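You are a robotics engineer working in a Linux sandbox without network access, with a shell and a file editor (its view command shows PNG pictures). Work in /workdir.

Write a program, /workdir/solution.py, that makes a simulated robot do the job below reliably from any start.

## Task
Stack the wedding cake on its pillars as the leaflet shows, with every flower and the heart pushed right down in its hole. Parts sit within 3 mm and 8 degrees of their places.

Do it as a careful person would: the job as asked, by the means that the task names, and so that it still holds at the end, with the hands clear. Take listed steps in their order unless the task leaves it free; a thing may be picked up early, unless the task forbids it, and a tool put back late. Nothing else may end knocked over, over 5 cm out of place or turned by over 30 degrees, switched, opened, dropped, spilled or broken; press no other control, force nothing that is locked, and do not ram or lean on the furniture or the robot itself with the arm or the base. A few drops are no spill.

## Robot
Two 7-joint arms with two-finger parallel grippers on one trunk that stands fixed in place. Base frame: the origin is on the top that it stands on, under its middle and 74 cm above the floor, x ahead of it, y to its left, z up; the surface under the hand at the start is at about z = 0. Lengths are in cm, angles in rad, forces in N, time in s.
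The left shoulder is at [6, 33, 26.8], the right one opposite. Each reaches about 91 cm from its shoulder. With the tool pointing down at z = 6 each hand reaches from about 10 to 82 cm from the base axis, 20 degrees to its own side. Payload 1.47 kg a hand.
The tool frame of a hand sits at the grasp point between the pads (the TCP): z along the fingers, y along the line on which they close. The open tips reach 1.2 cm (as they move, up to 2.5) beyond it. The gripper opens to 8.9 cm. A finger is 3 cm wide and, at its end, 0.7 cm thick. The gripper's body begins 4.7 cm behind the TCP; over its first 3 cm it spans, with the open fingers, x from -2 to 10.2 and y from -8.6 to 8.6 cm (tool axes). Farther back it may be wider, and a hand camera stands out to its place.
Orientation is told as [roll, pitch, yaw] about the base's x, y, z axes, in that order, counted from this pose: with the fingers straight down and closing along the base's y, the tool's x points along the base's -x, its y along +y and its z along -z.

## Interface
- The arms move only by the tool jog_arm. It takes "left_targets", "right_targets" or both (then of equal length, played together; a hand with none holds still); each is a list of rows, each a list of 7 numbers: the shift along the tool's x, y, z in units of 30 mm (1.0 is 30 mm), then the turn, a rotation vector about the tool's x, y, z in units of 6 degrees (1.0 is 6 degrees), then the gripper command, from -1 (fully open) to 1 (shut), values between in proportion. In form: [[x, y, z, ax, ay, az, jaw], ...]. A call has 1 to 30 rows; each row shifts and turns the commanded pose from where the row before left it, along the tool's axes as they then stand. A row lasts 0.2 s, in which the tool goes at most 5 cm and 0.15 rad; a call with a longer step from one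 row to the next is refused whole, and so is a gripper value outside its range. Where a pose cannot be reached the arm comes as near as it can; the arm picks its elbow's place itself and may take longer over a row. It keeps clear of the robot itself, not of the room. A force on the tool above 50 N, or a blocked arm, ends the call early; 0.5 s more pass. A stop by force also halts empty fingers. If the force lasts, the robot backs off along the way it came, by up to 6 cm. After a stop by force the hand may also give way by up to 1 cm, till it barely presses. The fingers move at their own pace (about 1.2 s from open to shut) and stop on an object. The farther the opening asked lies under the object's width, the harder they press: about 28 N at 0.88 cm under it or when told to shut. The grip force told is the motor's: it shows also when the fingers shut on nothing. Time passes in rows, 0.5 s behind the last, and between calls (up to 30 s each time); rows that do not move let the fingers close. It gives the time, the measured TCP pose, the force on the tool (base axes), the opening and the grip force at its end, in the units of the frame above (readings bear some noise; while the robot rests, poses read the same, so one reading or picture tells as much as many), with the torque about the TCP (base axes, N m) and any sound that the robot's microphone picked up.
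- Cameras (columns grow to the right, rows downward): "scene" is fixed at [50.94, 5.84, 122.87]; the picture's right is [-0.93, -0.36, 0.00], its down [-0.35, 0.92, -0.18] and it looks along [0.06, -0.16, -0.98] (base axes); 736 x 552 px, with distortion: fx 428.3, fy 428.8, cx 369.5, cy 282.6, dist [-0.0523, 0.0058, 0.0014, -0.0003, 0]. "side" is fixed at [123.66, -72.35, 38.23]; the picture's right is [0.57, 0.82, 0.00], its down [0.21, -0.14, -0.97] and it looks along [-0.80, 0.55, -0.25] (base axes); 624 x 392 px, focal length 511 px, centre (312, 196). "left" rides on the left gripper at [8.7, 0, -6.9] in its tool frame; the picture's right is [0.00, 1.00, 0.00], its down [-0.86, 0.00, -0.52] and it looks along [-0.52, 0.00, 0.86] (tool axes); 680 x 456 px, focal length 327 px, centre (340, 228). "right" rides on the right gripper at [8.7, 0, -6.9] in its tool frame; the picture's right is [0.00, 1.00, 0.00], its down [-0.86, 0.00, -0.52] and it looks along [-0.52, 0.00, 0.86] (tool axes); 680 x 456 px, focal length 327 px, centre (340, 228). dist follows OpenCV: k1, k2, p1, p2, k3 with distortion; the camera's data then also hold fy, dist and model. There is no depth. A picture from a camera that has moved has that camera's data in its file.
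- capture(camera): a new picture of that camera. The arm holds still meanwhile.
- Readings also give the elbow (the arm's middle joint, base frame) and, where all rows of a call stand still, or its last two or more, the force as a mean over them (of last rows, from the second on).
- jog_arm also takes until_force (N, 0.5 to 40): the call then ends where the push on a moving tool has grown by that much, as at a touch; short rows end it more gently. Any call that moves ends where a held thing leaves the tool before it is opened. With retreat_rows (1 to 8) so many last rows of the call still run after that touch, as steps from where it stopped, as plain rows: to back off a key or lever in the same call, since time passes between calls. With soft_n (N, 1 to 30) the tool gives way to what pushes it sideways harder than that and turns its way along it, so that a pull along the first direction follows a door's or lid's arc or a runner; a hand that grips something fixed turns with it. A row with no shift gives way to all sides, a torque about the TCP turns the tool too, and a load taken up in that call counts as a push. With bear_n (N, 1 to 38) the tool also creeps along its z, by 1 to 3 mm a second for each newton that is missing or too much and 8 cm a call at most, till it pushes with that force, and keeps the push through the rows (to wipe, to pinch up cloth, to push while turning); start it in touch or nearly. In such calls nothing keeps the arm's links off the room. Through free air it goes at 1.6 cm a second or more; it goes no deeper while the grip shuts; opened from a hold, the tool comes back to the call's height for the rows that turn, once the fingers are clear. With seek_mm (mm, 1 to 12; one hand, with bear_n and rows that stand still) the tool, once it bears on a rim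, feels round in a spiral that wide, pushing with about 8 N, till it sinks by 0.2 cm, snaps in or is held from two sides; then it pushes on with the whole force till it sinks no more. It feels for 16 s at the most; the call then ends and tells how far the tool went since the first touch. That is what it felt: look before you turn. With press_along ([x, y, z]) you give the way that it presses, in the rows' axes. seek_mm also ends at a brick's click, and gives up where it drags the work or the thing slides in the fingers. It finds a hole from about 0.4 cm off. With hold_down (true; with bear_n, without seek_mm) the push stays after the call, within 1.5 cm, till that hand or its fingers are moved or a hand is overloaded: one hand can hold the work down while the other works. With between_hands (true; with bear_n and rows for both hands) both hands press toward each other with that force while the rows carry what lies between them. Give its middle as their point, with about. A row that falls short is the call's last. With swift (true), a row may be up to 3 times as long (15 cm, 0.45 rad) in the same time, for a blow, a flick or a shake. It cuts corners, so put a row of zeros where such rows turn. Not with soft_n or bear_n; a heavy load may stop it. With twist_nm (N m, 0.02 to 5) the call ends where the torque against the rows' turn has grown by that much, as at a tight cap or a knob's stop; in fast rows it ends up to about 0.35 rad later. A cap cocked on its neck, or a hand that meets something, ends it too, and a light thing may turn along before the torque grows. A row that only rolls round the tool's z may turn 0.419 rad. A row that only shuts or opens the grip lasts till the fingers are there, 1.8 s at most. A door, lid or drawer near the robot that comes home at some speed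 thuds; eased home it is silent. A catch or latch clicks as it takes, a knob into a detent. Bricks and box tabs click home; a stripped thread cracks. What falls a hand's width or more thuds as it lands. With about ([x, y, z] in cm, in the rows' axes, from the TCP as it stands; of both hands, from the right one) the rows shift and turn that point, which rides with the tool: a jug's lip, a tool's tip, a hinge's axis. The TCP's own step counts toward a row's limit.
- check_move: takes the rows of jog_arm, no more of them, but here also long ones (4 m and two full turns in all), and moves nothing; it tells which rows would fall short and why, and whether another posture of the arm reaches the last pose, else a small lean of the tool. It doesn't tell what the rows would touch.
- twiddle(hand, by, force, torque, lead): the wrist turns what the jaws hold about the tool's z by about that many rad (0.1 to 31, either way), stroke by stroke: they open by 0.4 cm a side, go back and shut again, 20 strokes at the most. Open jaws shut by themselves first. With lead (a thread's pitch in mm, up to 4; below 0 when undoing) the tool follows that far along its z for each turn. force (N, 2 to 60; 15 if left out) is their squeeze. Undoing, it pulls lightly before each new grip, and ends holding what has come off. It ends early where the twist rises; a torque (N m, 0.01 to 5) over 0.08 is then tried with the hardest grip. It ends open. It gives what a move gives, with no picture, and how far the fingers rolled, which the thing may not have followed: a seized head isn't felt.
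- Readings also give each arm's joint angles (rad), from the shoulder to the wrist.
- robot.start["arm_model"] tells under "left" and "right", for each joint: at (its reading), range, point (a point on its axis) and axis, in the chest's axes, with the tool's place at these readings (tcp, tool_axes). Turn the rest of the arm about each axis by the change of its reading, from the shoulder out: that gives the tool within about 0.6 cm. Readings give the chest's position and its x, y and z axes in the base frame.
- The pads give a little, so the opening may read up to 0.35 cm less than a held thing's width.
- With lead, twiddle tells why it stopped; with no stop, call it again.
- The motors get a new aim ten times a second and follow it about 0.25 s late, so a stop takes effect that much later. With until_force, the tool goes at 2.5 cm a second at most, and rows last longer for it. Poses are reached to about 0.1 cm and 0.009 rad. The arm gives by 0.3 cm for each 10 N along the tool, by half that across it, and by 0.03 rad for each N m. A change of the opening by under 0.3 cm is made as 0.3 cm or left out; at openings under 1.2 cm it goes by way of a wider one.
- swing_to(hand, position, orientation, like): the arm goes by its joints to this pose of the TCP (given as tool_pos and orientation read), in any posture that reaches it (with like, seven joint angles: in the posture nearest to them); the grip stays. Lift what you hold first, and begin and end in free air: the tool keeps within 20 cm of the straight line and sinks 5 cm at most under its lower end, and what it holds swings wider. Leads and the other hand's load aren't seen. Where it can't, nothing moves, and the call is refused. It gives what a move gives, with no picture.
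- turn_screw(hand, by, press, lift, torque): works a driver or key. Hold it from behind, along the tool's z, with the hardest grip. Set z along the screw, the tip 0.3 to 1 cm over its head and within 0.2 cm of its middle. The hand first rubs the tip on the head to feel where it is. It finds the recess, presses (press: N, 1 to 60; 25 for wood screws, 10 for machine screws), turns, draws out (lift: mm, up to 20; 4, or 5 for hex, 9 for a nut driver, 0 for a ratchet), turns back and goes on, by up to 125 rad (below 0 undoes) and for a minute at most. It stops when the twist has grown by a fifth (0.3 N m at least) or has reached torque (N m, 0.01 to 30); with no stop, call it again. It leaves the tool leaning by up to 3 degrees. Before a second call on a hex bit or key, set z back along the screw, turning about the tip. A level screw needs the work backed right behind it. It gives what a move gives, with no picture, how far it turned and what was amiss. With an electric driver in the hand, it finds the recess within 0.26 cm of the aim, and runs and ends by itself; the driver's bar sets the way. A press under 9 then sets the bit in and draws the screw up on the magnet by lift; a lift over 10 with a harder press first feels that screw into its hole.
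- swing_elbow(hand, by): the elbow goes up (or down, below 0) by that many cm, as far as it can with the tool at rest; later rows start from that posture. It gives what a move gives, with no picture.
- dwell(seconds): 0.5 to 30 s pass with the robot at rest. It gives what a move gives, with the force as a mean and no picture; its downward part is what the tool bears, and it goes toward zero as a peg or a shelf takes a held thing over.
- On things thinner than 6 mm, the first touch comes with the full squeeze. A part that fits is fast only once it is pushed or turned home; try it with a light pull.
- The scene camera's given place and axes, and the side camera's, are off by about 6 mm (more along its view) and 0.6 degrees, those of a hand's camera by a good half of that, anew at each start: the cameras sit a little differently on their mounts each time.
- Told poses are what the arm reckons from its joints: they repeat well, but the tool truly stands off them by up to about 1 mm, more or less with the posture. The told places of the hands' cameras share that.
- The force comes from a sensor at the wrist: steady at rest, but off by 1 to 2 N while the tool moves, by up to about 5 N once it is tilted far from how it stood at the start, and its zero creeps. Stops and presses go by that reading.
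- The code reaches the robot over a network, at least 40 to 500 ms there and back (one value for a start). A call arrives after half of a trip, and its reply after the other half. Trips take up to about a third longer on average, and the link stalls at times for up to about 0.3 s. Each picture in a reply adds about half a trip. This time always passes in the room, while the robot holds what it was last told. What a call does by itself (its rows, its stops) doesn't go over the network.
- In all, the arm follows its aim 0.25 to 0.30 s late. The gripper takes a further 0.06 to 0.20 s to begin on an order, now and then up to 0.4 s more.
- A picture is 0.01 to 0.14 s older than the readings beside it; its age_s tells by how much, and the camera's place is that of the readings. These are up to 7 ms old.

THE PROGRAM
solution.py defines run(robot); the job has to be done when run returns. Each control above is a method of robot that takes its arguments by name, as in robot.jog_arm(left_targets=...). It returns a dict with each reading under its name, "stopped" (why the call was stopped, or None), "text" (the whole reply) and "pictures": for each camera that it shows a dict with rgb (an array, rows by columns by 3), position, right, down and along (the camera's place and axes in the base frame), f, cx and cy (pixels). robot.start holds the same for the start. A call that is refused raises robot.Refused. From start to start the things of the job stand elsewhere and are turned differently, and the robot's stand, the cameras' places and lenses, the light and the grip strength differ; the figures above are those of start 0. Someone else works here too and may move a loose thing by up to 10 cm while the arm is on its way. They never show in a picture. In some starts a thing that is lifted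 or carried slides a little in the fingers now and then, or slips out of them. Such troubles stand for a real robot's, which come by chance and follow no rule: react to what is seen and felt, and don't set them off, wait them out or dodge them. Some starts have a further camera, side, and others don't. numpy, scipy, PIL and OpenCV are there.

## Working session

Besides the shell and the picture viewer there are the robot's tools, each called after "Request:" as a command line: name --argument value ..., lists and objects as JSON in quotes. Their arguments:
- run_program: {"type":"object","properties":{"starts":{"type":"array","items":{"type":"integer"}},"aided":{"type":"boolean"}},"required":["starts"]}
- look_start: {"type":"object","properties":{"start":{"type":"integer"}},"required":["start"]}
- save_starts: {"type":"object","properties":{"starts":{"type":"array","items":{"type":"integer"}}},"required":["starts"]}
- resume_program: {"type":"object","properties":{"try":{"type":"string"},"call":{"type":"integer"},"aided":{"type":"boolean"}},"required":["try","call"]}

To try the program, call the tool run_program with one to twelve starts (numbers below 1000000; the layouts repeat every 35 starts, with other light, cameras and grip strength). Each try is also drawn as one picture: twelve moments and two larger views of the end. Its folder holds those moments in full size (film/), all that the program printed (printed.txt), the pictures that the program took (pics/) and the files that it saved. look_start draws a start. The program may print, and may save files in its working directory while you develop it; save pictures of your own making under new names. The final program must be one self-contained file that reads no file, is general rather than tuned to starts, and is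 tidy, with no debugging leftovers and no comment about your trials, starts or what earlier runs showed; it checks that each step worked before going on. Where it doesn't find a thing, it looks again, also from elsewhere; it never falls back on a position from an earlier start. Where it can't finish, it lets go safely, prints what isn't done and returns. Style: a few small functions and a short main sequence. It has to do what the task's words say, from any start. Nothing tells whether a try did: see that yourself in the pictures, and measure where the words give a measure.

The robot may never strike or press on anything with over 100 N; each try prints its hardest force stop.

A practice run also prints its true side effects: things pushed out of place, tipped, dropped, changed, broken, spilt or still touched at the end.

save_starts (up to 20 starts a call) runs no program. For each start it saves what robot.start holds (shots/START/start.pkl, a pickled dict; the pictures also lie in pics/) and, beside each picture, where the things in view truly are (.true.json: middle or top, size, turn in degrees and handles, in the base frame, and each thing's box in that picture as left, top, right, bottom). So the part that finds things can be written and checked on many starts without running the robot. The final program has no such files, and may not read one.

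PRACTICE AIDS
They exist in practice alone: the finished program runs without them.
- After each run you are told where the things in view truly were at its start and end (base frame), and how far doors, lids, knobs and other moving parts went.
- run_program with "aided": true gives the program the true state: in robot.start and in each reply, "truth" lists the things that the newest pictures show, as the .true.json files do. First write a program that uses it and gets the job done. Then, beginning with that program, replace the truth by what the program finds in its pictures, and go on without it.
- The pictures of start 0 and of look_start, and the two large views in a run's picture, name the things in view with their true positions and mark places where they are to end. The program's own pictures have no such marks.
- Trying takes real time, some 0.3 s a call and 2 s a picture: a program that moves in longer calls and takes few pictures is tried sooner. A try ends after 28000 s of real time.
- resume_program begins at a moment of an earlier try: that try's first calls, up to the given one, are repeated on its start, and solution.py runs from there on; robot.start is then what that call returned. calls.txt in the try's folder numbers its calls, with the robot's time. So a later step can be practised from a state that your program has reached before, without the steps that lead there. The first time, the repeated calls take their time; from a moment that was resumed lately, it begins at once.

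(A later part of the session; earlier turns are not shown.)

```bash
cd /workdir && cat src/e_parts.py && cat src/g_run.py
```

```text
# ---------------------------------------------------------------- flowers, pillars and the heart

SEARCH = [(66, -12), (66, -32), (52, -22), (36, -16), (46, 10), (60, -48), (26, 6)]
ENTRY = 4.5     # how far above a part the hand starts down
MISHAPS = 4     # how many are borne for each kind of part


def spot_rod(world, kind, views, rough=None):
    """A pillar or the heart on the table: anywhere, or more surely where it was roughly seen."""
    part, score = rod_on_table(kind, views, world.solids(rough)[1:] + [TABLE_EDGE])
    if score > 0.2 and (not rough or score > 0.26 and norm(part.along(5) - rough.along(5)) < 8):
        return part


def spot_loose(world, views):
    """Notes roughly where parts lie about: on the table or, for flowers, also on top of something."""
    for kind in filter(world.missing, (*PILLARS, HEART)):
        if len(views) > 1 and (part := spot_rod(world, kind, views)):
            world.loose.append(part)
    supports = [TABLE] + [piece for holder in world.holders for piece in holder.body()]
    for kind, earlier in product(filter(world.missing, FLOWERS), views[:-1]):
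        for head in heads(earlier, views[-1], kind, world.known()):
            resting = 0.6 < clearance(head[None] + 0.8 * UP, 0, supports) < 6.5
            new = all(norm(head - part.head) > 1.8 for part in world.loose)
            if resting and new and clearance(head[None], 0, world.fixed[1:]) > 1:
                world.loose.append(Part(kind, head - (kind.length - kind.head) * UP, -UP, X))


def examine(world, arm, rough):
    """Looks closely at a loose part from all sides that the hand can get to; gives its pose, or None if it is not seen there."""
    kind, views, part = rough.kind, [], None
    at, distance = (rough.head, 21) if kind in FLOWERS else (rough.along(kind.length / 2), 27)
    for twist, pitch in ((-110, 50), (0, 88), (110, 50)):
        with suppress(Trouble):
            views.append(arm.look(at, distance, twist, pitch))
    if kind in FLOWERS:
        near = [head for pair in combinations(views, 2) for head in heads(*pair, kind, world.known()) if norm(head - at) < 2.2]
        part = flower_at(np.median(near, 0), kind, views) if near else None
    elif len(views) > 1:
        part = spot_rod(world, kind, views, rough) or spot_rod(world, kind, views[::-1], rough)
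    log("examine", kind.name, part and (part.head.round(2), part.axis.round(2)), record=dict(rough=rough, part=part))
    return part


def find(world, arm, kind):
    """Finds a part that is not in the rack: where it was noted, or else from one lookout after another."""
    views = []
    for lookout in (None, *SEARCH):
        if lookout:
            with suppress(Trouble):
                world.left.park()
            with suppress(Trouble):
                arm.fingers(FULL_GAP)
                views.append(look_down(arm, *lookout, 46))
                spot_loose(world, views)
            log("spotted", *[(part.kind.colour, *part.head.round()) for part in world.loose])
        for rough in sorted((part for part in world.loose if part.kind is kind), key=lambda part: part.head[2]):
            part = examine(world, arm, rough)
            world.loose.remove(rough)
            if part:
                world.loose.append(part)
                return part
    raise Trouble(f"a {kind.name} is nowhere to be seen")


def grip_place(part):
    """Where to take a part as it stands or lies: distance from its top, width, and the fingers' reach past it."""
    kind, rise = part.kind, part.axis[2]
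    if rise > 0.5:
        return kind.length - 3.6 * kind.shank, 2 * kind.shank, 0.7
    if rise < -0.8 or kind in FLOWERS:
        return kind.head, kind.width, kind.bite
    return 4.9 if kind is HEART else 2.2, 2 * kind.shank, 0.85


def grasp_options(part):
    """Rolls round the part, slants from the fingers to its tip, offsets along the pads, shares of the full bite, and skews."""
    if part.axis[2] < -0.8:
        return grid((0, 180) if part.kind is HEART else range(0, 360, 15), (0, -12, 12, -24), (0, -0.8, 0.8), [1], [0])
    if part.axis[2] > 0.5:
        return grid(range(0, 360, 15), np.r_[108:181:8, -108:-180:-8], (-0.8, 0.8), [1], [0])
    shares, skews = ((1, 0.75, 0.5, 0.35), (0, -22, 22, -40, 40)) if part.kind in FLOWERS else ((0.7, 0.5, 0.3, 0.1), [0])
    return grid(np.r_[-24:25:6, 156:205:6], np.r_[-112:113:8, -90, 90], (0, -0.8, 0.8), shares, skews)


def grasp_costs(part, slant, offset, share, skew):
    """How ill each grasp suits what follows: putting the part in, or else laying it down for a better one."""
    kind, (at, _, bite), standing = part.kind, grip_place(part), part.axis[2] < -0.8
    sine, cosine = np.sin(np.radians(slant)), np.cos(np.radians(slant))
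    if part.axis[2] > 0.5:
        costs = np.abs(np.abs(slant) - 116) / 20 + np.where(offset * sine < 0, 0, np.inf)
    else:
        covered = (at + share * bite * cosine + 1.5 * np.abs(sine) - offset * sine + kind.sink - kind.length).clip(0)
        unseen, useless = (slant < -18) & (slant > (-84 if kind in FLOWERS else -52)), (slant < -98) | (slant > 34)
        costs = np.abs(slant) / (80 if kind in FLOWERS and not standing else 10) + 2 * unseen + 3.5 * useless + covered
        costs = np.select([skew == 0, offset * sine > 0.4], [costs, np.abs(slant) / 80 + 7], np.inf)
    return costs + np.abs(offset) * (2.5 if standing else 0.5) + 3 * (1 - share)


def grasps(part):
    """Tool positions, rotations and costs for taking a part."""
    (at, width, bite), (roll, slant, offset, share, skew) = grip_place(part), grasp_options(part)
    across = unit(part.face - part.axis * (part.face @ part.axis) if part.axis[2] < -0.8 else np.cross(part.axis, UP + 0.02 * X))
    lengthwise = np.transpose([np.cross(across, part.axis), across, part.axis])
    rotations = turn(UP, skew) @ turn(part.axis, roll) @ lengthwise @ turn(Y, -slant)
    positions = part.along(at) - np.einsum("nij,nj->ni", rotations, np.c_[offset, 0 * offset, tip_reach(width) - share * bite])
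    unhandy = 3 * np.abs(rotations[:, 2, 1]) + np.abs(wrap(bearing(rotations[:, :, 1]) - 270)) / 360
    usable = (positions[:, 2] > lowest(rotations, hand_balls(width + SLACK)) + 0.2) & (rotations[:, 2, 2] < -0.2)
    return positions[usable], rotations[usable], (grasp_costs(part, slant, offset, share, skew) + unhandy)[usable]


def pick(world, arm, part, solids):
    """Takes a part and lifts it clear, unless it is no longer there."""
    kind, (at, width, _) = part.kind, grip_place(part)
    positions, rotations, costs = grasps(part)
    costs += 4 * sum(np.einsum("nij,ij->n", rotations, failed) > 2.85 for failed in arm.failed_grasps)
    best, q = arm.choose(positions, rotations, costs, ENTRY, width + SLACK, solids)
    arm.failed_grasps.append(rotations[best])
    arm.fingers(width + SLACK)
    arm.travel(positions[best] + ENTRY * UP, rotations[best], q)
    view = world.capture(arm.name)
    log("before pick", kind.name, "seen", view.has(part), "cost", costs[best].round(2), "axis", (part.axis @ rotations[best]).round(2),
        "z", rotations[best][:, 2].round(2), record=dict(part=part, pose=arm.pose))
    if not view.has(part):
        raise Trouble(f"a {kind.name} is not where it was")
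    if arm.jog(positions[best], rotations[best], until_force=5) and arm.pose[0][2] > positions[best][2] + 0.3:
        arm.rise(ENTRY)
        raise Trouble(f"the hand met something above a {kind.name}")
    arm.fingers(width - (0.7 if kind in FLOWERS else 1.2))
    log("  gripped", arm.gap, arm.read("finger_force"), arm.read("contact_force"))
    if not max(arm.asked, 0) + 0.25 < arm.gap < width + 0.6:
        arm.let_go(ENTRY)
        raise Trouble(f"the fingers did not get hold of a {kind.name}")
    position, rotation = arm.pose
    arm.load = part.moved(-rotation.T @ position, rotation.T)
    arm.load.tip[1] -= arm.load.along(at)[1]
    arm.failed_grasps.clear()


def take(world, arm, kind):
    """Gets a part of this kind into the hand: one that lies about, or else one from the rack."""
    rack = world.rack
    if world.missing(kind):
        part = find(world, arm, kind)
        pick(world, arm, part, arm.obstacles(part))
        world.loose.remove(part)
    else:
        slot = min(rack.filled.intersection(rack.slots_for(kind)))
        part = rack.part(slot)
        pick(world, arm, part, [piece for piece in arm.obstacles() if piece not in part.solids()])
        rack.filled.remove(slot)
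    arm.rise(5.3)


def free_places(world, arm):
    """Handy places with room around them, between things that are known to stand on the table."""
    known = [holder.hole(slot)[:2] for holder in world.holders for slot in range(len(holder.slots))] + [arm.shoulder[:2]]
    places = np.transpose(grid(range(10, 80, 3), world.tiers[0].base[1] - np.arange(6, 50, 3), [0]))
    places = places[Delaunay(known).find_simplex(places[:, :2]) >= 0]
    room = clearance(places[:, None] + 2 * UP, 0, world.solids()[1:])
    return places[np.argsort(np.abs(norm(places - arm.shoulder) - 55) / 4 - room.clip(None, 7.5))[:5]]


def lay_down(world, arm):
    """Puts the held part on its side at a free place; if the grip does not allow that, on its head."""
    load, places = arm.load, free_places(world, arm)
    place, yaw, tilt = grid(range(len(places)), range(0, 360, 30), range(-72, 29, 4))
    rotations = tool(yaw, tilt)
    axes, rest = rotations @ load.axis, lowest(rotations, load.balls())
    height = np.maximum(rest, lowest(rotations, hand_balls(arm.gap))) + 0.15
    positions = places[place.astype(int)] - (rotations @ load.head) * [1, 1, 0] + np.outer(height, UP)
    inward = np.abs(wrap(bearing(axes) - arm.facing(positions)))
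    on_side, on_head = (axes[:, 2] < 0.26) & (axes[:, 2] > -0.5), axes[:, 2] > 0.998
    costs = np.select([on_side, on_head], [6 * np.abs(axes[:, 2] + 0.1) + (inward / 90) ** 2, 8], np.inf)
    costs += height - rest + place / 4
    best, q = arm.choose(positions, rotations, costs, ENTRY, arm.gap + SLACK, arm.obstacles(), wanted=2)
    arm.travel(positions[best] + ENTRY * UP, rotations[best], q)
    arm.jog(positions[best] - 0.6 * on_head[best] * UP, rotations[best], 0.5, until_force=3)
    world.loose.append(load.moved(*arm.pose))
    log("laid down", world.loose[-1].head.round(1), world.loose[-1].axis.round(2), "tilt", tilt[best], "drop", (height - rest)[best].round(2))
    arm.let_go(ENTRY + 1)


def upright(load, yaws):
    """Tool rotations that point the load straight down."""
    return turn(UP, yaws) @ Rotation.align_vectors([-UP], [TOOL_DOWN @ load.axis])[0].as_matrix() @ TOOL_DOWN


def free_length(arm):
    """How deep the held part can go into a tier before the fingers come down on it; a hand that lies level stays higher."""
    load, fingers = arm.load, hand_balls(arm.gap)
    rotation = upright(load, 0)
    below_fingers = -(rotation @ load.tip)[2] - lowest(rotation, fingers[fingers[:, 2] > -3])
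    return min(load.kind.sink, below_fingers - 0.2, np.inf if load.axis[2] > 0.5 else 4.3)


def hover_over(arm, seat):
    """Brings the held part upright over its hole; gives the tool's yaw."""
    load, kind, depth = arm.load, seat.kind, free_length(arm)
    yaws, costs = np.arange(0, 360, 15.0), 0
    if kind is HEART:
        yaws = bearing(seat.face) - bearing(upright(load, 0) @ load.face) + np.arange(0, 360, 60.0)
        costs = np.tile([0, 2, 2], 2)
    rotations = upright(load, yaws)
    positions = seat.tip + (kind.sink - depth) * UP - rotations @ load.tip
    back = depth + (1.6 if kind.shank < 0.5 else 3.8)
    costs = costs + np.abs(wrap(yaws - 180)) / 180 + (wrap(yaws, 180) / 50) ** 2
    best, q = arm.choose(positions, rotations, costs, back, arm.gap + SLACK, arm.obstacles())
    arm.travel(positions[best] + back * UP, rotations[best], q)
    return yaws[best]


def watch(world, hole, twist=0):
    """Sets the left camera to see a hole, and what hangs over it, from the side if there is a way."""
    with suppress(Trouble):
        world.left.aim_camera(hole + 2 * UP, 27, twist - 90, 22, hole)


def worth(part, views):
    """How well two views fix a part's tip: they should see it from different sides, and past its head."""
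    asides = np.array([np.cross(part.tip - part.head, unit(part.tip - view.frame[0])) for view in views])
    return norm(np.cross(*unit(asides))) * (1 if norm(asides).min() > part.kind.width / 2 + 0.35 else 0.3)


def sight_load(world, arm, hole):
    """The pose of the held part in the hand, from two pictures that are each lined up on the hole below it."""
    position, rotation = arm.pose
    part, views, pair = arm.load.moved(position, rotation), [], None
    for camera, twist in ((arm.name, 0), ("left", 0), ("left", -55), ("left", 55)):
        if twist:
            watch(world, hole, twist)
        view = world.capture(camera)
        in_sight = view.shows(np.array([hole, part.tip])).all() and not world.hides(hole, view.frame[0])
        if in_sight and view.line_up(hole, part.kind.hole):
            views.append(view)
        pair = max(combinations(views, 2), key=lambda two: worth(part, two), default=None)
        log("  view", camera, twist, len(views), pair and worth(part, pair).round(2))
        if pair and worth(part, pair) > 0.38:
            break
    if not pair or worth(part, pair) < 0.2:
        raise Trouble(f"the hole for a {part.kind.name} is not in sight")
    fit = refit(part, list(pair), 1.5)
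    log("sight", part.kind.name, "tip", ((fit.tip - part.tip) @ rotation).round(2), "head", ((fit.head - part.head) @ rotation).round(2),
        "gap", arm.gap, record=dict(load=arm.load, pose=arm.pose, hole=hole, fit=fit))
    return fit.moved(-rotation.T @ position, rotation.T)


def push_in(arm, hole, yaw):
    """Feeds the held part into its hole, and draws it out again if it sticks; gives how deep it is in."""
    kind, rotation, free, above = arm.load.kind, upright(arm.load, yaw), free_length(arm), arm.pose[0][2]
    at_mouth = hole - rotation @ arm.load.tip
    arm.jog(at_mouth + (0.5 if kind in FLOWERS else 1.0) * UP, rotation)
    for force in (3, 6, 10):
        arm.jog(at_mouth - (free + 0.5 * (free == kind.sink)) * UP, rotation, step=0.45, until_force=force)
        depth = at_mouth[2] - arm.pose[0][2]
        log("  push", force, "depth", round(depth, 2), "of", round(free, 2), bool(arm.world.state["stopped"]), arm.read("contact_force"), arm.gap)
        if depth > free - 0.15 or depth < 0.2 or (force > 3 and depth < 1):
            break
    if depth < 0.5 * kind.sink:
        arm.rise(above - arm.pose[0][2])
    return depth


def press(arm, seat, above):
    """Pushes a part right down with the shut fingers; tells whether it is felt to be there."""
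    top = seat.along(0) + tip_reach(0.3) * UP
    yaws = np.arange(0, 360, 30.0)
    rotations, solids = tool(yaws), [piece for piece in arm.obstacles() if piece not in seat.solids()]
    costs = np.abs(wrap(yaws - bearing(arm.pose[1][:, 1]) + 90)) / 90
    best, q = arm.choose(np.tile(top, (len(yaws), 1)), rotations, costs, above, 0.3, solids)
    arm.fingers(0.3)
    arm.travel(top + above * UP, rotations[best], q)
    for force in (4, 10):
        arm.jog(top - 0.6 * UP, rotations[best], step=0.4, until_force=force)
        proud = arm.pose[0][2] - top[2]
        log("  press", force, "proud", round(proud, 2))
        if proud < 0.15:
            break
    arm.rise(above - proud)
    return abs(proud) < 0.3


def tip_free(arm):
    """Whether the held part can go in so far that it stands when it is let go."""
    return free_length(arm) > 0.55 * arm.load.kind.sink


def well_held(arm):
    """Whether the part can be put in as it is held: the hand not below it, its tip free and in the camera's view."""
    axis = arm.load.axis
    return axis[2] > -0.17 and axis[0] < 0.57 and abs(axis[1]) < 0.3 and tip_free(arm)


def insert(world, arm, tier, slot):
    """Puts the held part into its hole, right down, unless its tip is seen not to be free."""
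    seat, hole = tier.part(slot), tier.hole(slot)
    for twist in (0, 20, -20, 20, 0):
        watch(world, hole, twist)
        yaw = hover_over(arm, seat)
        expected, arm.load = arm.load, sight_load(world, arm, hole)
        if not tip_free(arm):
            return
        if norm(arm.load.tip - expected.tip) < 0.6 and (depth := push_in(arm, hole, yaw)) >= 0.5 * seat.kind.sink:
            break
    else:
        raise Trouble(f"a {seat.kind.name} does not go into its hole")
    arm.let_go(ENTRY)
    tier.filled.add(slot)
    seen = world.capture(arm.name).has(seat)
    log("  after", seen)
    if not (seen and abs(depth - seat.kind.sink) < 0.18 or press(arm, seat, max(seat.kind.sink - depth, 0) + 2)):
        tier.filled.remove(slot)
        raise Trouble(f"a {seat.kind.name} is not right down in its hole")


def take_stock(world, arm, tier, kind, twist):
    """After a mishap, sees anew where the rack and the tier stand and what is in their holes."""
    if arm.load and arm.load.axis[2] < 0.9:
        lay_down(world, arm)
    taken, empty = remeasure(world, world.rack, arm, twist)
    world.rack.filled = (world.rack.filled | taken) - empty
    _, empty = remeasure(world, tier, arm, twist)
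    tier.filled -= empty
    for slot in set(tier.slots_for(kind)) - tier.filled - empty:
        if not arm.load and world.missing(kind) and press(arm, tier.part(slot), kind.sink + 1):
            tier.filled.add(slot)
    log("stock", sorted(world.rack.filled), sorted(tier.filled), world.rack.base[:2].round(1), tier.base[:2].round(1))


def fill(world, tier, kind):
    """Sets all parts of a kind into a tier, beginning farthest from the watching left hand."""
    arm, mishaps, unsure = world.right, 0, False
    for _ in range(30):
        slots = sorted(set(tier.slots_for(kind)) - tier.filled, key=lambda slot: tier.hole(slot)[1])
        if not slots:
            return
        try:
            if unsure:
                take_stock(world, arm, tier, kind, 40 * (mishaps % 3 - 1))
            elif not arm.load:
                take(world, arm, kind)
            elif well_held(arm):
                insert(world, arm, tier, slots[0])
            else:
                lay_down(world, arm)
            unsure = False
        except Trouble as trouble:
            log("RETRY", repr(trouble), say=True, record=dump(world))
            mishaps, unsure = mishaps + 1, True
            if mishaps > MISHAPS:
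                raise
    raise Trouble(f"a {kind.name} cannot be taken so that it goes in")


def decorate(world, tier):
    """Sets in a tier's flowers, then its pillars or the heart, and sees from above that none is missing."""
    for _ in range(3):
        for kind in dict.fromkeys(kind for kind, _, _ in tier.slots):
            fill(world, tier, kind)
        _, empty = remeasure(world, tier, world.right)
        log("checked", tier.name, sorted(_), sorted(empty), tier.base.round(2), round(tier.yaw, 1))
        if not empty:
            return
        tier.filled -= empty
    raise Trouble(f"the parts do not stay in the {tier.name}")


# ---------------------------------------------------------------- the job

def report(world, trouble):
    print(f"Stopped: {trouble}.")
    for tier in world.tiers:
        lacking = [kind.name for slot, (kind, _, _) in enumerate(tier.slots) if slot not in tier.filled]
        if tier is not world.tiers[0] and not tier.seated:
            print(f"Not done: the {tier.name} is not on its pillars.")
        if lacking:
            print(f"Not done: the {tier.name} lacks {', '.join(lacking)}.")


def clear_hands(world):
    """Puts down what is held, at a free place or else straight below, and takes both hands away."""
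    with suppress(Trouble):
        if world.right.load:
            lay_down(world, world.right)
    with suppress(Trouble):
        if world.right.load:
            world.right.jog(world.right.pose[0] * [1, 1, 0], step=1, until_force=3)
            world.right.let_go(ENTRY)
    for arm in (world.right, world.left):
        with suppress(Trouble):
            arm.lift()
            arm.park()


def run(robot):
    world = World(robot)
    bottom, middle, top = world.tiers
    try:
        survey(world)
        decorate(world, bottom)
        stack(world, middle, bottom)
        decorate(world, middle)
        stack(world, top, middle)
        decorate(world, top)
    except Exception as trouble:    # whatever it is, the hands must end clear
        log("TROUBLE", __import__("traceback").format_exc()[-900:], record=dump(world))
        report(world, trouble)
    clear_hands(world)
    log("end", say=True, record=dump(world))
```

```bash
cd /workdir && cat src/a_kit.py src/f_tiers.py
```

```text
"""Builds the pillared wedding cake that the leaflet shows.

The right hand sets in each flower, each pillar and the heart while the left hand's camera watches from the side;
both hands carry the tiers by their plates. Lengths are in cm and angles in degrees, but for joint angles (q, in rad).
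"""
from collections import namedtuple
from contextlib import suppress
from dataclasses import dataclass, field, replace
from functools import cache, cached_property
from itertools import combinations, islice, permutations, product

import cv2
import numpy as np
from scipy.ndimage import map_coordinates
from scipy.optimize import least_squares
from scipy.spatial import Delaunay, cKDTree
from scipy.spatial.transform import Rotation

X, Y, UP = np.eye(3)


class Trouble(Exception):
    """A step could not be done."""


class Slip(Trouble):
    """The held part has left the hand."""


class Refusal(Trouble):
    """The robot would not make a call."""


# ---------------------------------------------------------------- the kit

@dataclass(frozen=True)
class Kind:
    """A sort of part that goes into a hole, tip first."""
    name: str
    colour: str
    length: float
    width: float    # where it is gripped
    head: float     # from its top to the middle of its head or cap
    bite: float     # how far the finger tips reach past that middle
    shank: float    # radius of its stem or shaft
    tip: float      # radius of the tapered end
    hole: float     # radius of its hole
    sink: float     # how deep it goes into a tier
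    racked: float   # height of its tip in the rack


RED = Kind("large rose", "red", 4.7, 3.4, 0.85, 0.9, 0.33, 0.1, 0.35, 2.4, 1.2)
PURPLE = Kind("small rose", "purple", 4.3, 2.8, 0.65, 0.9, 0.33, 0.1, 0.35, 2.4, 1.2)
DAISY = Kind("daisy", "yellow", 4.0, 2.4, 0.45, 0.85, 0.33, 0.1, 0.35, 2.4, 1.2)
HEART = Kind("heart", "gold", 9.3, 0.65, 1.7, 1.5, 0.33, 0.1, 0.35, 2.4, 1.2)
LONG = Kind("long pillar", "white", 13.1, 2.25, 0.2, 2.7, 0.88, 0.45, 0.945, 7.45, 0.8)
SHORT = Kind("short pillar", "white", 11.5, 1.95, 0.2, 2.7, 0.72, 0.36, 0.78, 6.55, 0.8)
FLOWERS, PILLARS = (RED, PURPLE, DAISY), (LONG, SHORT)

RACK_TOP = 3.6
RACK_HALF = (11.8, 11.2)
RACK_SLOTS = [(kind, x, y) for y, row in ((8.4, (SHORT, LONG, LONG, LONG)), (2.8, (SHORT, RED, RED, RED)),
                                          (-2.8, (SHORT, PURPLE, PURPLE, PURPLE)), (-8.4, (HEART, DAISY, DAISY, DAISY)))
              for x, kind in zip((9, 3, -3, -9), row)]
STAND_TOP = 4.0


def turn(axis, degrees):
    return Rotation.from_rotvec(np.multiply.outer(np.radians(degrees), axis)).as_matrix()


def heading(degrees):
    return turn(UP, degrees) @ X


def bearing(vector):
    return np.degrees(np.arctan2(vector[..., 1], vector[..., 0]))


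def wrap(degrees, period=360):
    return (degrees + period / 2) % period - period / 2


def unit(vector):
    return vector / norm(vector)[..., None]


def norm(vector):
    return np.linalg.norm(vector, axis=-1)


def grid(*values):
    """Every combination of the values, as one array for each."""
    return [mesh.ravel().astype(float) for mesh in np.meshgrid(*values, indexing="ij")]


def ring(kind, radius, first):
    return [(kind, *radius * heading(first + 120 * k)[:2]) for k in range(3)]


def solid(at, low, high, radius=0.0, half=(0, 0), yaw=0.0):
    """An upright box with rounded corners; without `half` it is a cylinder."""
    return [at[0], at[1], low, high, radius, *half, np.radians(yaw)]


@dataclass(eq=False)
class Holder:
    """A tier or the rack: a thing with holes for parts in its top."""
    name: str
    slots: list         # kind, x, y in its own frame
    height: float       # from its underside to its top
    radius: float = 0.0
    plate: float = 0.0  # radius of its plate
    base: np.ndarray = None
    yaw: float = 0.0
    front: float = 0.0  # the heart's direction in its own frame
    filled: set = field(default_factory=set)
    seated: bool = False    # seen to sit on its pillars

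    def hole(self, slot):
        return self.base + turn(UP, self.yaw) @ [*self.slots[slot][1:], self.height]

    def slots_for(self, kind):
        return [slot for slot, (wanted, _, _) in enumerate(self.slots) if wanted is kind]

    def part(self, slot):
        """The part of this slot as it stands when it is right down."""
        kind = self.slots[slot][0]
        depth = kind.sink if self.plate else self.height - kind.racked
        return Part(kind, self.hole(slot) - depth * UP, -UP, heading(self.yaw + self.front + 90))

    def body(self):
        low = self.base[2]
        if self.plate:
            return [solid(self.base, low, low + self.height, self.radius), solid(self.base, low, low + 1, self.plate)]
        return [solid(self.base, 0, self.height, 0, RACK_HALF, self.yaw), solid(self.base, 0, 0.6, 0.7, RACK_HALF, self.yaw)]

    def solids(self):
        return self.body() + [piece for slot in self.filled for piece in self.part(slot).solids()]


@dataclass(eq=False)
class Part:
    """A part's pose, in the base frame or, while it is held, in the tool's."""
    kind: Kind
    tip: np.ndarray
    axis: np.ndarray            # from its top to its tip
    face: np.ndarray = None     # across the heart's faces

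    def along(self, from_top):
        return self.tip - np.multiply.outer(self.kind.length - np.asarray(from_top), self.axis)

    @property
    def head(self):
        return self.along(self.kind.head)

    def moved(self, shift, rotation):
        return Part(self.kind, shift + rotation @ self.tip, rotation @ self.axis, rotation @ self.face)

    def balls(self):
        kind = self.kind
        shank = self.along(np.linspace(2, kind.length - kind.shank, 6))
        return np.r_[np.c_[shank, np.full(6, kind.shank)], [[*self.head, 2.3 if kind is HEART else kind.width / 2]]]

    def solids(self):
        kind, top = self.kind, self.along(0)
        if abs(self.axis[2]) < 0.7:
            rise = max(kind.width / 2, 0.5)
            return [solid((top + self.tip) / 2, self.head[2] - rise, self.head[2] + rise,
                          2.4 if kind is HEART else rise, (kind.length / 2 - rise, 0), bearing(self.axis))]
        low, high = sorted((top[2], self.tip[2]))
        if kind is HEART:
            return [solid(top, low, high, 0.6, (0, 1.9), bearing(self.face))]
        return [solid(top, low, high, kind.width / 2)]


def new_kit():
    rack = Holder("rack", RACK_SLOTS, RACK_TOP, filled=set(range(len(RACK_SLOTS))))
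    tiers = [Holder("bottom tier", ring(RED, 7.47, -90) + ring(LONG, 5.98, 90), 8.7, 10.0, 12.5),
             Holder("middle tier", ring(PURPLE, 5.16, -90) + ring(SHORT, 4.27, 90), 6.9, 7.5, 9.3),
             Holder("top tier", ring(DAISY, 3.08, -90) + [(HEART, 0, 0)], 6.2, 5.0, 6.8)]
    return rack, tiers


# ---------------------------------------------------------------- tiers

CRADLE_GAP = 5.0
HAND_RISE = 9           # how far above the plate the hands begin and end
SQUEEZE = -0.5          # how far inside its rim the fingers aim while they carry it
WIDE, WIDER = 0.5, 0.9  # how far outside its rim their tips come down and go up
OVERPASS = 4.7          # how far above the pillars a tier is carried, so that the fingers under it clear them

Hold = namedtuple("Hold", "cost side offset rotation hook postures")


def cradle(plate, tilt, lean):
    """The pose of a hand at the +x side of a plate with its slanted fingers under the rim, and how far they hook under."""
    rotation, balls = turn(X, lean) @ tool(180 * (tilt > 0), tilt), hand_balls(CRADLE_GAP)
    rest = tip_reach(CRADLE_GAP) - 1.7 - abs(lean) / 50
    edges = np.array([[-1.55 * np.sign(tilt), side * CRADLE_GAP / 2, rest] for side in (-1, 1)]) @ rotation.T
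    edges += np.outer((edges[:, 2].mean() - edges[:, 2]) / rotation[2, 2], rotation[:, 2])
    chord = edges[1] - edges[0]
    outward = unit(np.cross(chord, UP)) * np.sign(chord[1])
    position, square = outward * np.sqrt(plate ** 2 - chord @ chord / 4) - edges.mean(0), turn(UP, -bearing(outward))
    centres = position + balls[:, :3] @ rotation.T
    return square @ position, square @ rotation, (plate + balls[:, 3] - norm(centres[:, :2]))[centres[:, 2] < 0].max()


def hand_poses(hold, station, out, rise=0):
    """The poses of one or many holds, with the tier at a station (x, y, z, turn) and the fingers `out` from its rim."""
    spin, outward = turn(UP, station[3]), np.asarray(out + hold.hook * (out > 0))[..., None] * heading(hold.side)
    return station[:3] + rise * UP + (hold.offset + outward) @ spin.T, spin @ hold.rotation


def carry_path(start, goal, spin):
    """The stations of a tier on its way up, across and down."""
    high = max(start[2], goal[2]) + OVERPASS
    corners = np.array([[*start, 0], [*start[:2], high, 0], [*goal[:2], high, spin], [*goal, spin]])
    legs = [np.linspace(a, b, count, endpoint=False) for a, b, count in zip(corners, corners[1:], (5, 12, 1))]
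    return np.concatenate([*legs, corners[3:]])


def cradles(tier, first_side):
    """The ways in which a hand may cradle a tier from this side of it, as one hold of arrays."""
    options = []
    for tilt, lean in product((-14, -20, -26, 16, 20, 25), (-12, 0, 12)):
        (offset, rotation, hook), cost = cradle(tier.plate, tilt, lean), abs(lean) / 30 + abs(abs(tilt) - 22) / 20
        options += [(cost, side, turn(UP, side) @ offset, turn(UP, side) @ rotation, hook, 0)
                    for side in first_side + np.arange(0, 145, 5.0)]
    return Hold(*map(np.array, zip(*options)))


def follow(arm, hold, path):
    """For many holds: the postures from above the tier to above its goal, their awkwardness, and whether all are reached."""
    q, awkward = arm.chain.postures(*hand_poses(hold, path[0], WIDE), arm.side)
    entry, able = arm.chain.inverse(*hand_poses(hold, path[0], WIDE, HAND_RISE), q, 10)
    postures = [entry, q]
    for step in [(station, 0) for station in path] + [(path[-1], WIDER, HAND_RISE * share) for share in (0, 0.5, 1)]:
        q, reached = arm.chain.inverse(*hand_poses(hold, *step), q, 5)
        able &= reached & (np.abs(q - postures[-1]).max(1) < 0.7)
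        postures.append(q)
    return np.stack(postures, 1), awkward, able


def holds(world, arm, tier, path):
    """The holds by which this hand can carry a tier along a path."""
    every, solids = cradles(tier, 170 if arm is world.right else -10), world.solids(without=tier) + [world.other(arm).pedestal]
    room = np.min([hand_room(*hand_poses(every, path[k], out), CRADLE_GAP, solids)
                   for k, out in ((0, 0), (0, 0.7 * WIDE), (1, 0), (-1, 0), (-1, WIDER))], 0)
    if room.max() <= 0.2:
        return []
    roomy, room = Hold(*(column[room > 0.2] for column in every)), room[room > 0.2]
    passing = np.min([hand_room(*hand_poses(roomy, station, 0), CRADLE_GAP, solids) for station in path[2:-1]], 0)
    postures, awkward, able = follow(arm, roomy, path)
    links = np.min([arm.link_room(q, solids) for q in postures.swapaxes(0, 1)], 0)
    able &= (passing > 0.5) & (links > 1)
    strain = np.max([postures[..., 3] - 2.9, 0.9 - postures[..., 3], np.abs(postures[..., 4]) - 2.8], (0, 2)).clip(0)
    costs = np.where(able, roomy.cost + 1.5 * (2 - room).clip(0) + (6 - links).clip(0) + awkward / 2 + 6 * strain, np.inf)
    return [Hold(*row) for row in zip(*roomy._replace(cost=costs, postures=postures)) if np.isfinite(row[0])]


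def plan_carry(world, tier, goal, yaw):
    """Paths for a tier, each with two holds that lie about opposite each other and keep the arms apart; the best first."""
    plans, given, least = [], [], wrap(yaw - tier.yaw, 120)
    for spin in (least, least - 120 * np.sign(least)):
        path = carry_path(tier.base, goal, spin)
        for left, right in product(holds(world, world.left, tier, path), holds(world, world.right, tier, path)):
            if (askew := abs(right.side - left.side - 180)) <= 15:
                plans.append((left.cost + right.cost + askew / 10 + abs(spin) / 60, path, left, right))
    for _, path, left, right in sorted(plans, key=lambda plan: plan[0]):
        postures = np.stack([left.postures[::4], right.postures[::4]], 1)
        if all(np.abs(postures - other).max() > 0.25 for other in given) and \
                all(clearance(*world.right.body(q[None]), world.left.solids(other)) > 0 for other, q in postures):
            given.append(postures)
            yield path, {world.left: left, world.right: right}


class Cradle:
    """Both hands, moved as one about the middle of a tier."""

    def __init__(self, world, grips):
        self.world, self.grips = world, grips
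        self.aims = {arm: arm.pose for arm in grips}

    def rows(self, stations, out, step):
        """Both hands' rows through the stations, and the poses where they end."""
        rows, poses = {arm: [] for arm in self.grips}, self.aims
        for station in stations:
            goals = {arm: hand_poses(hold, station, out) for arm, hold in self.grips.items()}
            count = max(len(rows_between(poses[arm], goals[arm], arm.jaw, step)) for arm in rows)
            for arm in rows:
                rows[arm] += rows_between(poses[arm], goals[arm], arm.jaw, step, count)
            poses = goals
        return {f"{arm.name}_targets": rows[arm] for arm in rows}, poses

    def in_reach(self, path):
        rows, _ = self.rows([*path, path[-1] + [0, 0, HAND_RISE, 0]], WIDE, 30)
        text = self.world.call("check_move", **rows)["text"]
        log("  check", text[:300], say="fall short" in text)
        return "fall short" not in text

    def move(self, stations, out, step=1.5, **guard):
        """Goes through the stations; tells whether it was stopped."""
        rows, self.aims = self.rows(stations, out, step)
        for first in range(0, len(rows["left_targets"]), 30):
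            if self.world.call("jog_arm", **{hand: rows[hand][first:first + 30] for hand in rows}, **guard)["stopped"]:
                log("  cradle stopped", self.world.state["stopped"][:60], [(arm.pose[0] - self.aims[arm][0]).round(2) for arm in self.grips], say=True)
                self.aims = {arm: arm.pose for arm in self.grips}
                log("  ", [arm.read("contact_force") for arm in self.grips])
                return True
        return False

    def retrace(self, path):
        """Goes back along a path, from wherever the hands are on it to above its beginning."""
        left = self.world.left
        reached = np.argmin([norm(hand_poses(self.grips[left], station, 0)[0] - left.pose[0]) for station in path])
        self.move(path[reached:0:-1], SQUEEZE)

    def weight(self):
        self.world.call("dwell", seconds=0.5)
        log("  forces", [arm.read("contact_force") for arm in self.grips])
        return -sum(arm.read("contact_force")[2] for arm in self.grips)

    def release(self, station):
        """Draws the fingers outward at the height that they have, then goes up."""
        left = self.world.left
        self.move([np.array([*station[:2], left.pose[0][2] - self.grips[left].offset[2], station[3]])], WIDER, 0.3)
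        self.move([station + [0, 0, HAND_RISE, 0]], WIDER + 0.5)


def reach_for(world, tier, below, skip):
    """Brings both hands over the rim of a tier, by the best plan after those skipped; gives its path and the hands."""
    goal = np.array([*below.base[:2], below.part(len(below.slots) - 1).along(0)[2]])
    for arm in (world.left, world.right):
        arm.fingers(CRADLE_GAP)
    for path, grips in islice(plan_carry(world, tier, goal, below.yaw), skip, 6):
        for order in (1, -1):
            with suppress(Trouble):
                for arm, hold in list(grips.items())[::order]:
                    arm.travel(*hand_poses(hold, path[0], WIDE, HAND_RISE), hold.postures[0])
                hands = Cradle(world, grips)
                log("carry", tier.name, tier.base.round(2), "spin", path[-1, 3].round(), [(h.side, h.cost.round(1), np.degrees(np.arcsin(h.rotation[2, :2])).round().tolist(), h.hook.round(2), a.link_room(h.postures, world.solids(tier)).min().round(1)) for a, h in grips.items()])
                if hands.in_reach(path):
                    return path, hands
                break
            log("  other order", say=True)
            clear_hands(world)
    raise Trouble(f"there is no way to hold the {tier.name}")


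def carry(hands, path):
    """Takes a tier along its path and tells whether it did; it ends where it was if the hands get no hold or are stopped."""
    carried = False
    if not hands.move(path[:1], WIDE, until_force=4):
        empty = hands.weight()
        hands.move(path[:1], SQUEEZE, 0.3)
        hands.move([path[0] + [0, 0, 1.5, 0]], SQUEEZE, 0.4)
        carried = hands.weight() > empty + 0.7 and not hands.move(path[1:-1], SQUEEZE)
        if not carried:
            hands.retrace(path)
        hands.move([path[-1 if carried else 0] - [0, 0, 0.2, 0]], SQUEEZE, 0.3)
    hands.release(path[-1 if carried else 0])
    return carried


def holes_show(world, tier):
    """Whether the hands' cameras see the bare tier where it was found."""
    views = [world.capture("left"), world.capture("right")]
    seen = [any(view.shows(tier.hole(slot)) and view.darkness(tier.hole(slot), kind.hole, 0.4)[1].max() > 0.25 for view in views)
            for slot, (kind, _, _) in enumerate(tier.slots)]
    return np.mean(seen) >= 0.5


def stack(world, tier, below):
    """Moves a tier from its stand onto the pillars of the one below, and sets it anew till it is seen to sit there."""
    for attempt in range(4):
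        path, hands = reach_for(world, tier, below, attempt // 2)
        moved = (attempt > 0 or holes_show(world, tier)) and carry(hands, path)
        if moved:
            tier.base, tier.yaw = path[-1, :3], tier.yaw + path[-1, 3]
        world.right.park()
        remeasure(world, tier, world.left)
        tier.seated = norm(tier.base - path[-1, :3]) < 0.3 and abs(wrap(tier.yaw - below.yaw, 120)) < 3.5
        log("  placed", moved, (tier.base - path[-1, :3]).round(2), round(wrap(tier.yaw - below.yaw, 120), 1), say=not tier.seated)
        if tier.seated:
            return
        if tier.base[2] == STAND_TOP:
            remeasure(world, below, world.right)
    raise Trouble(f"the {tier.name} cannot be set on its pillars")
```

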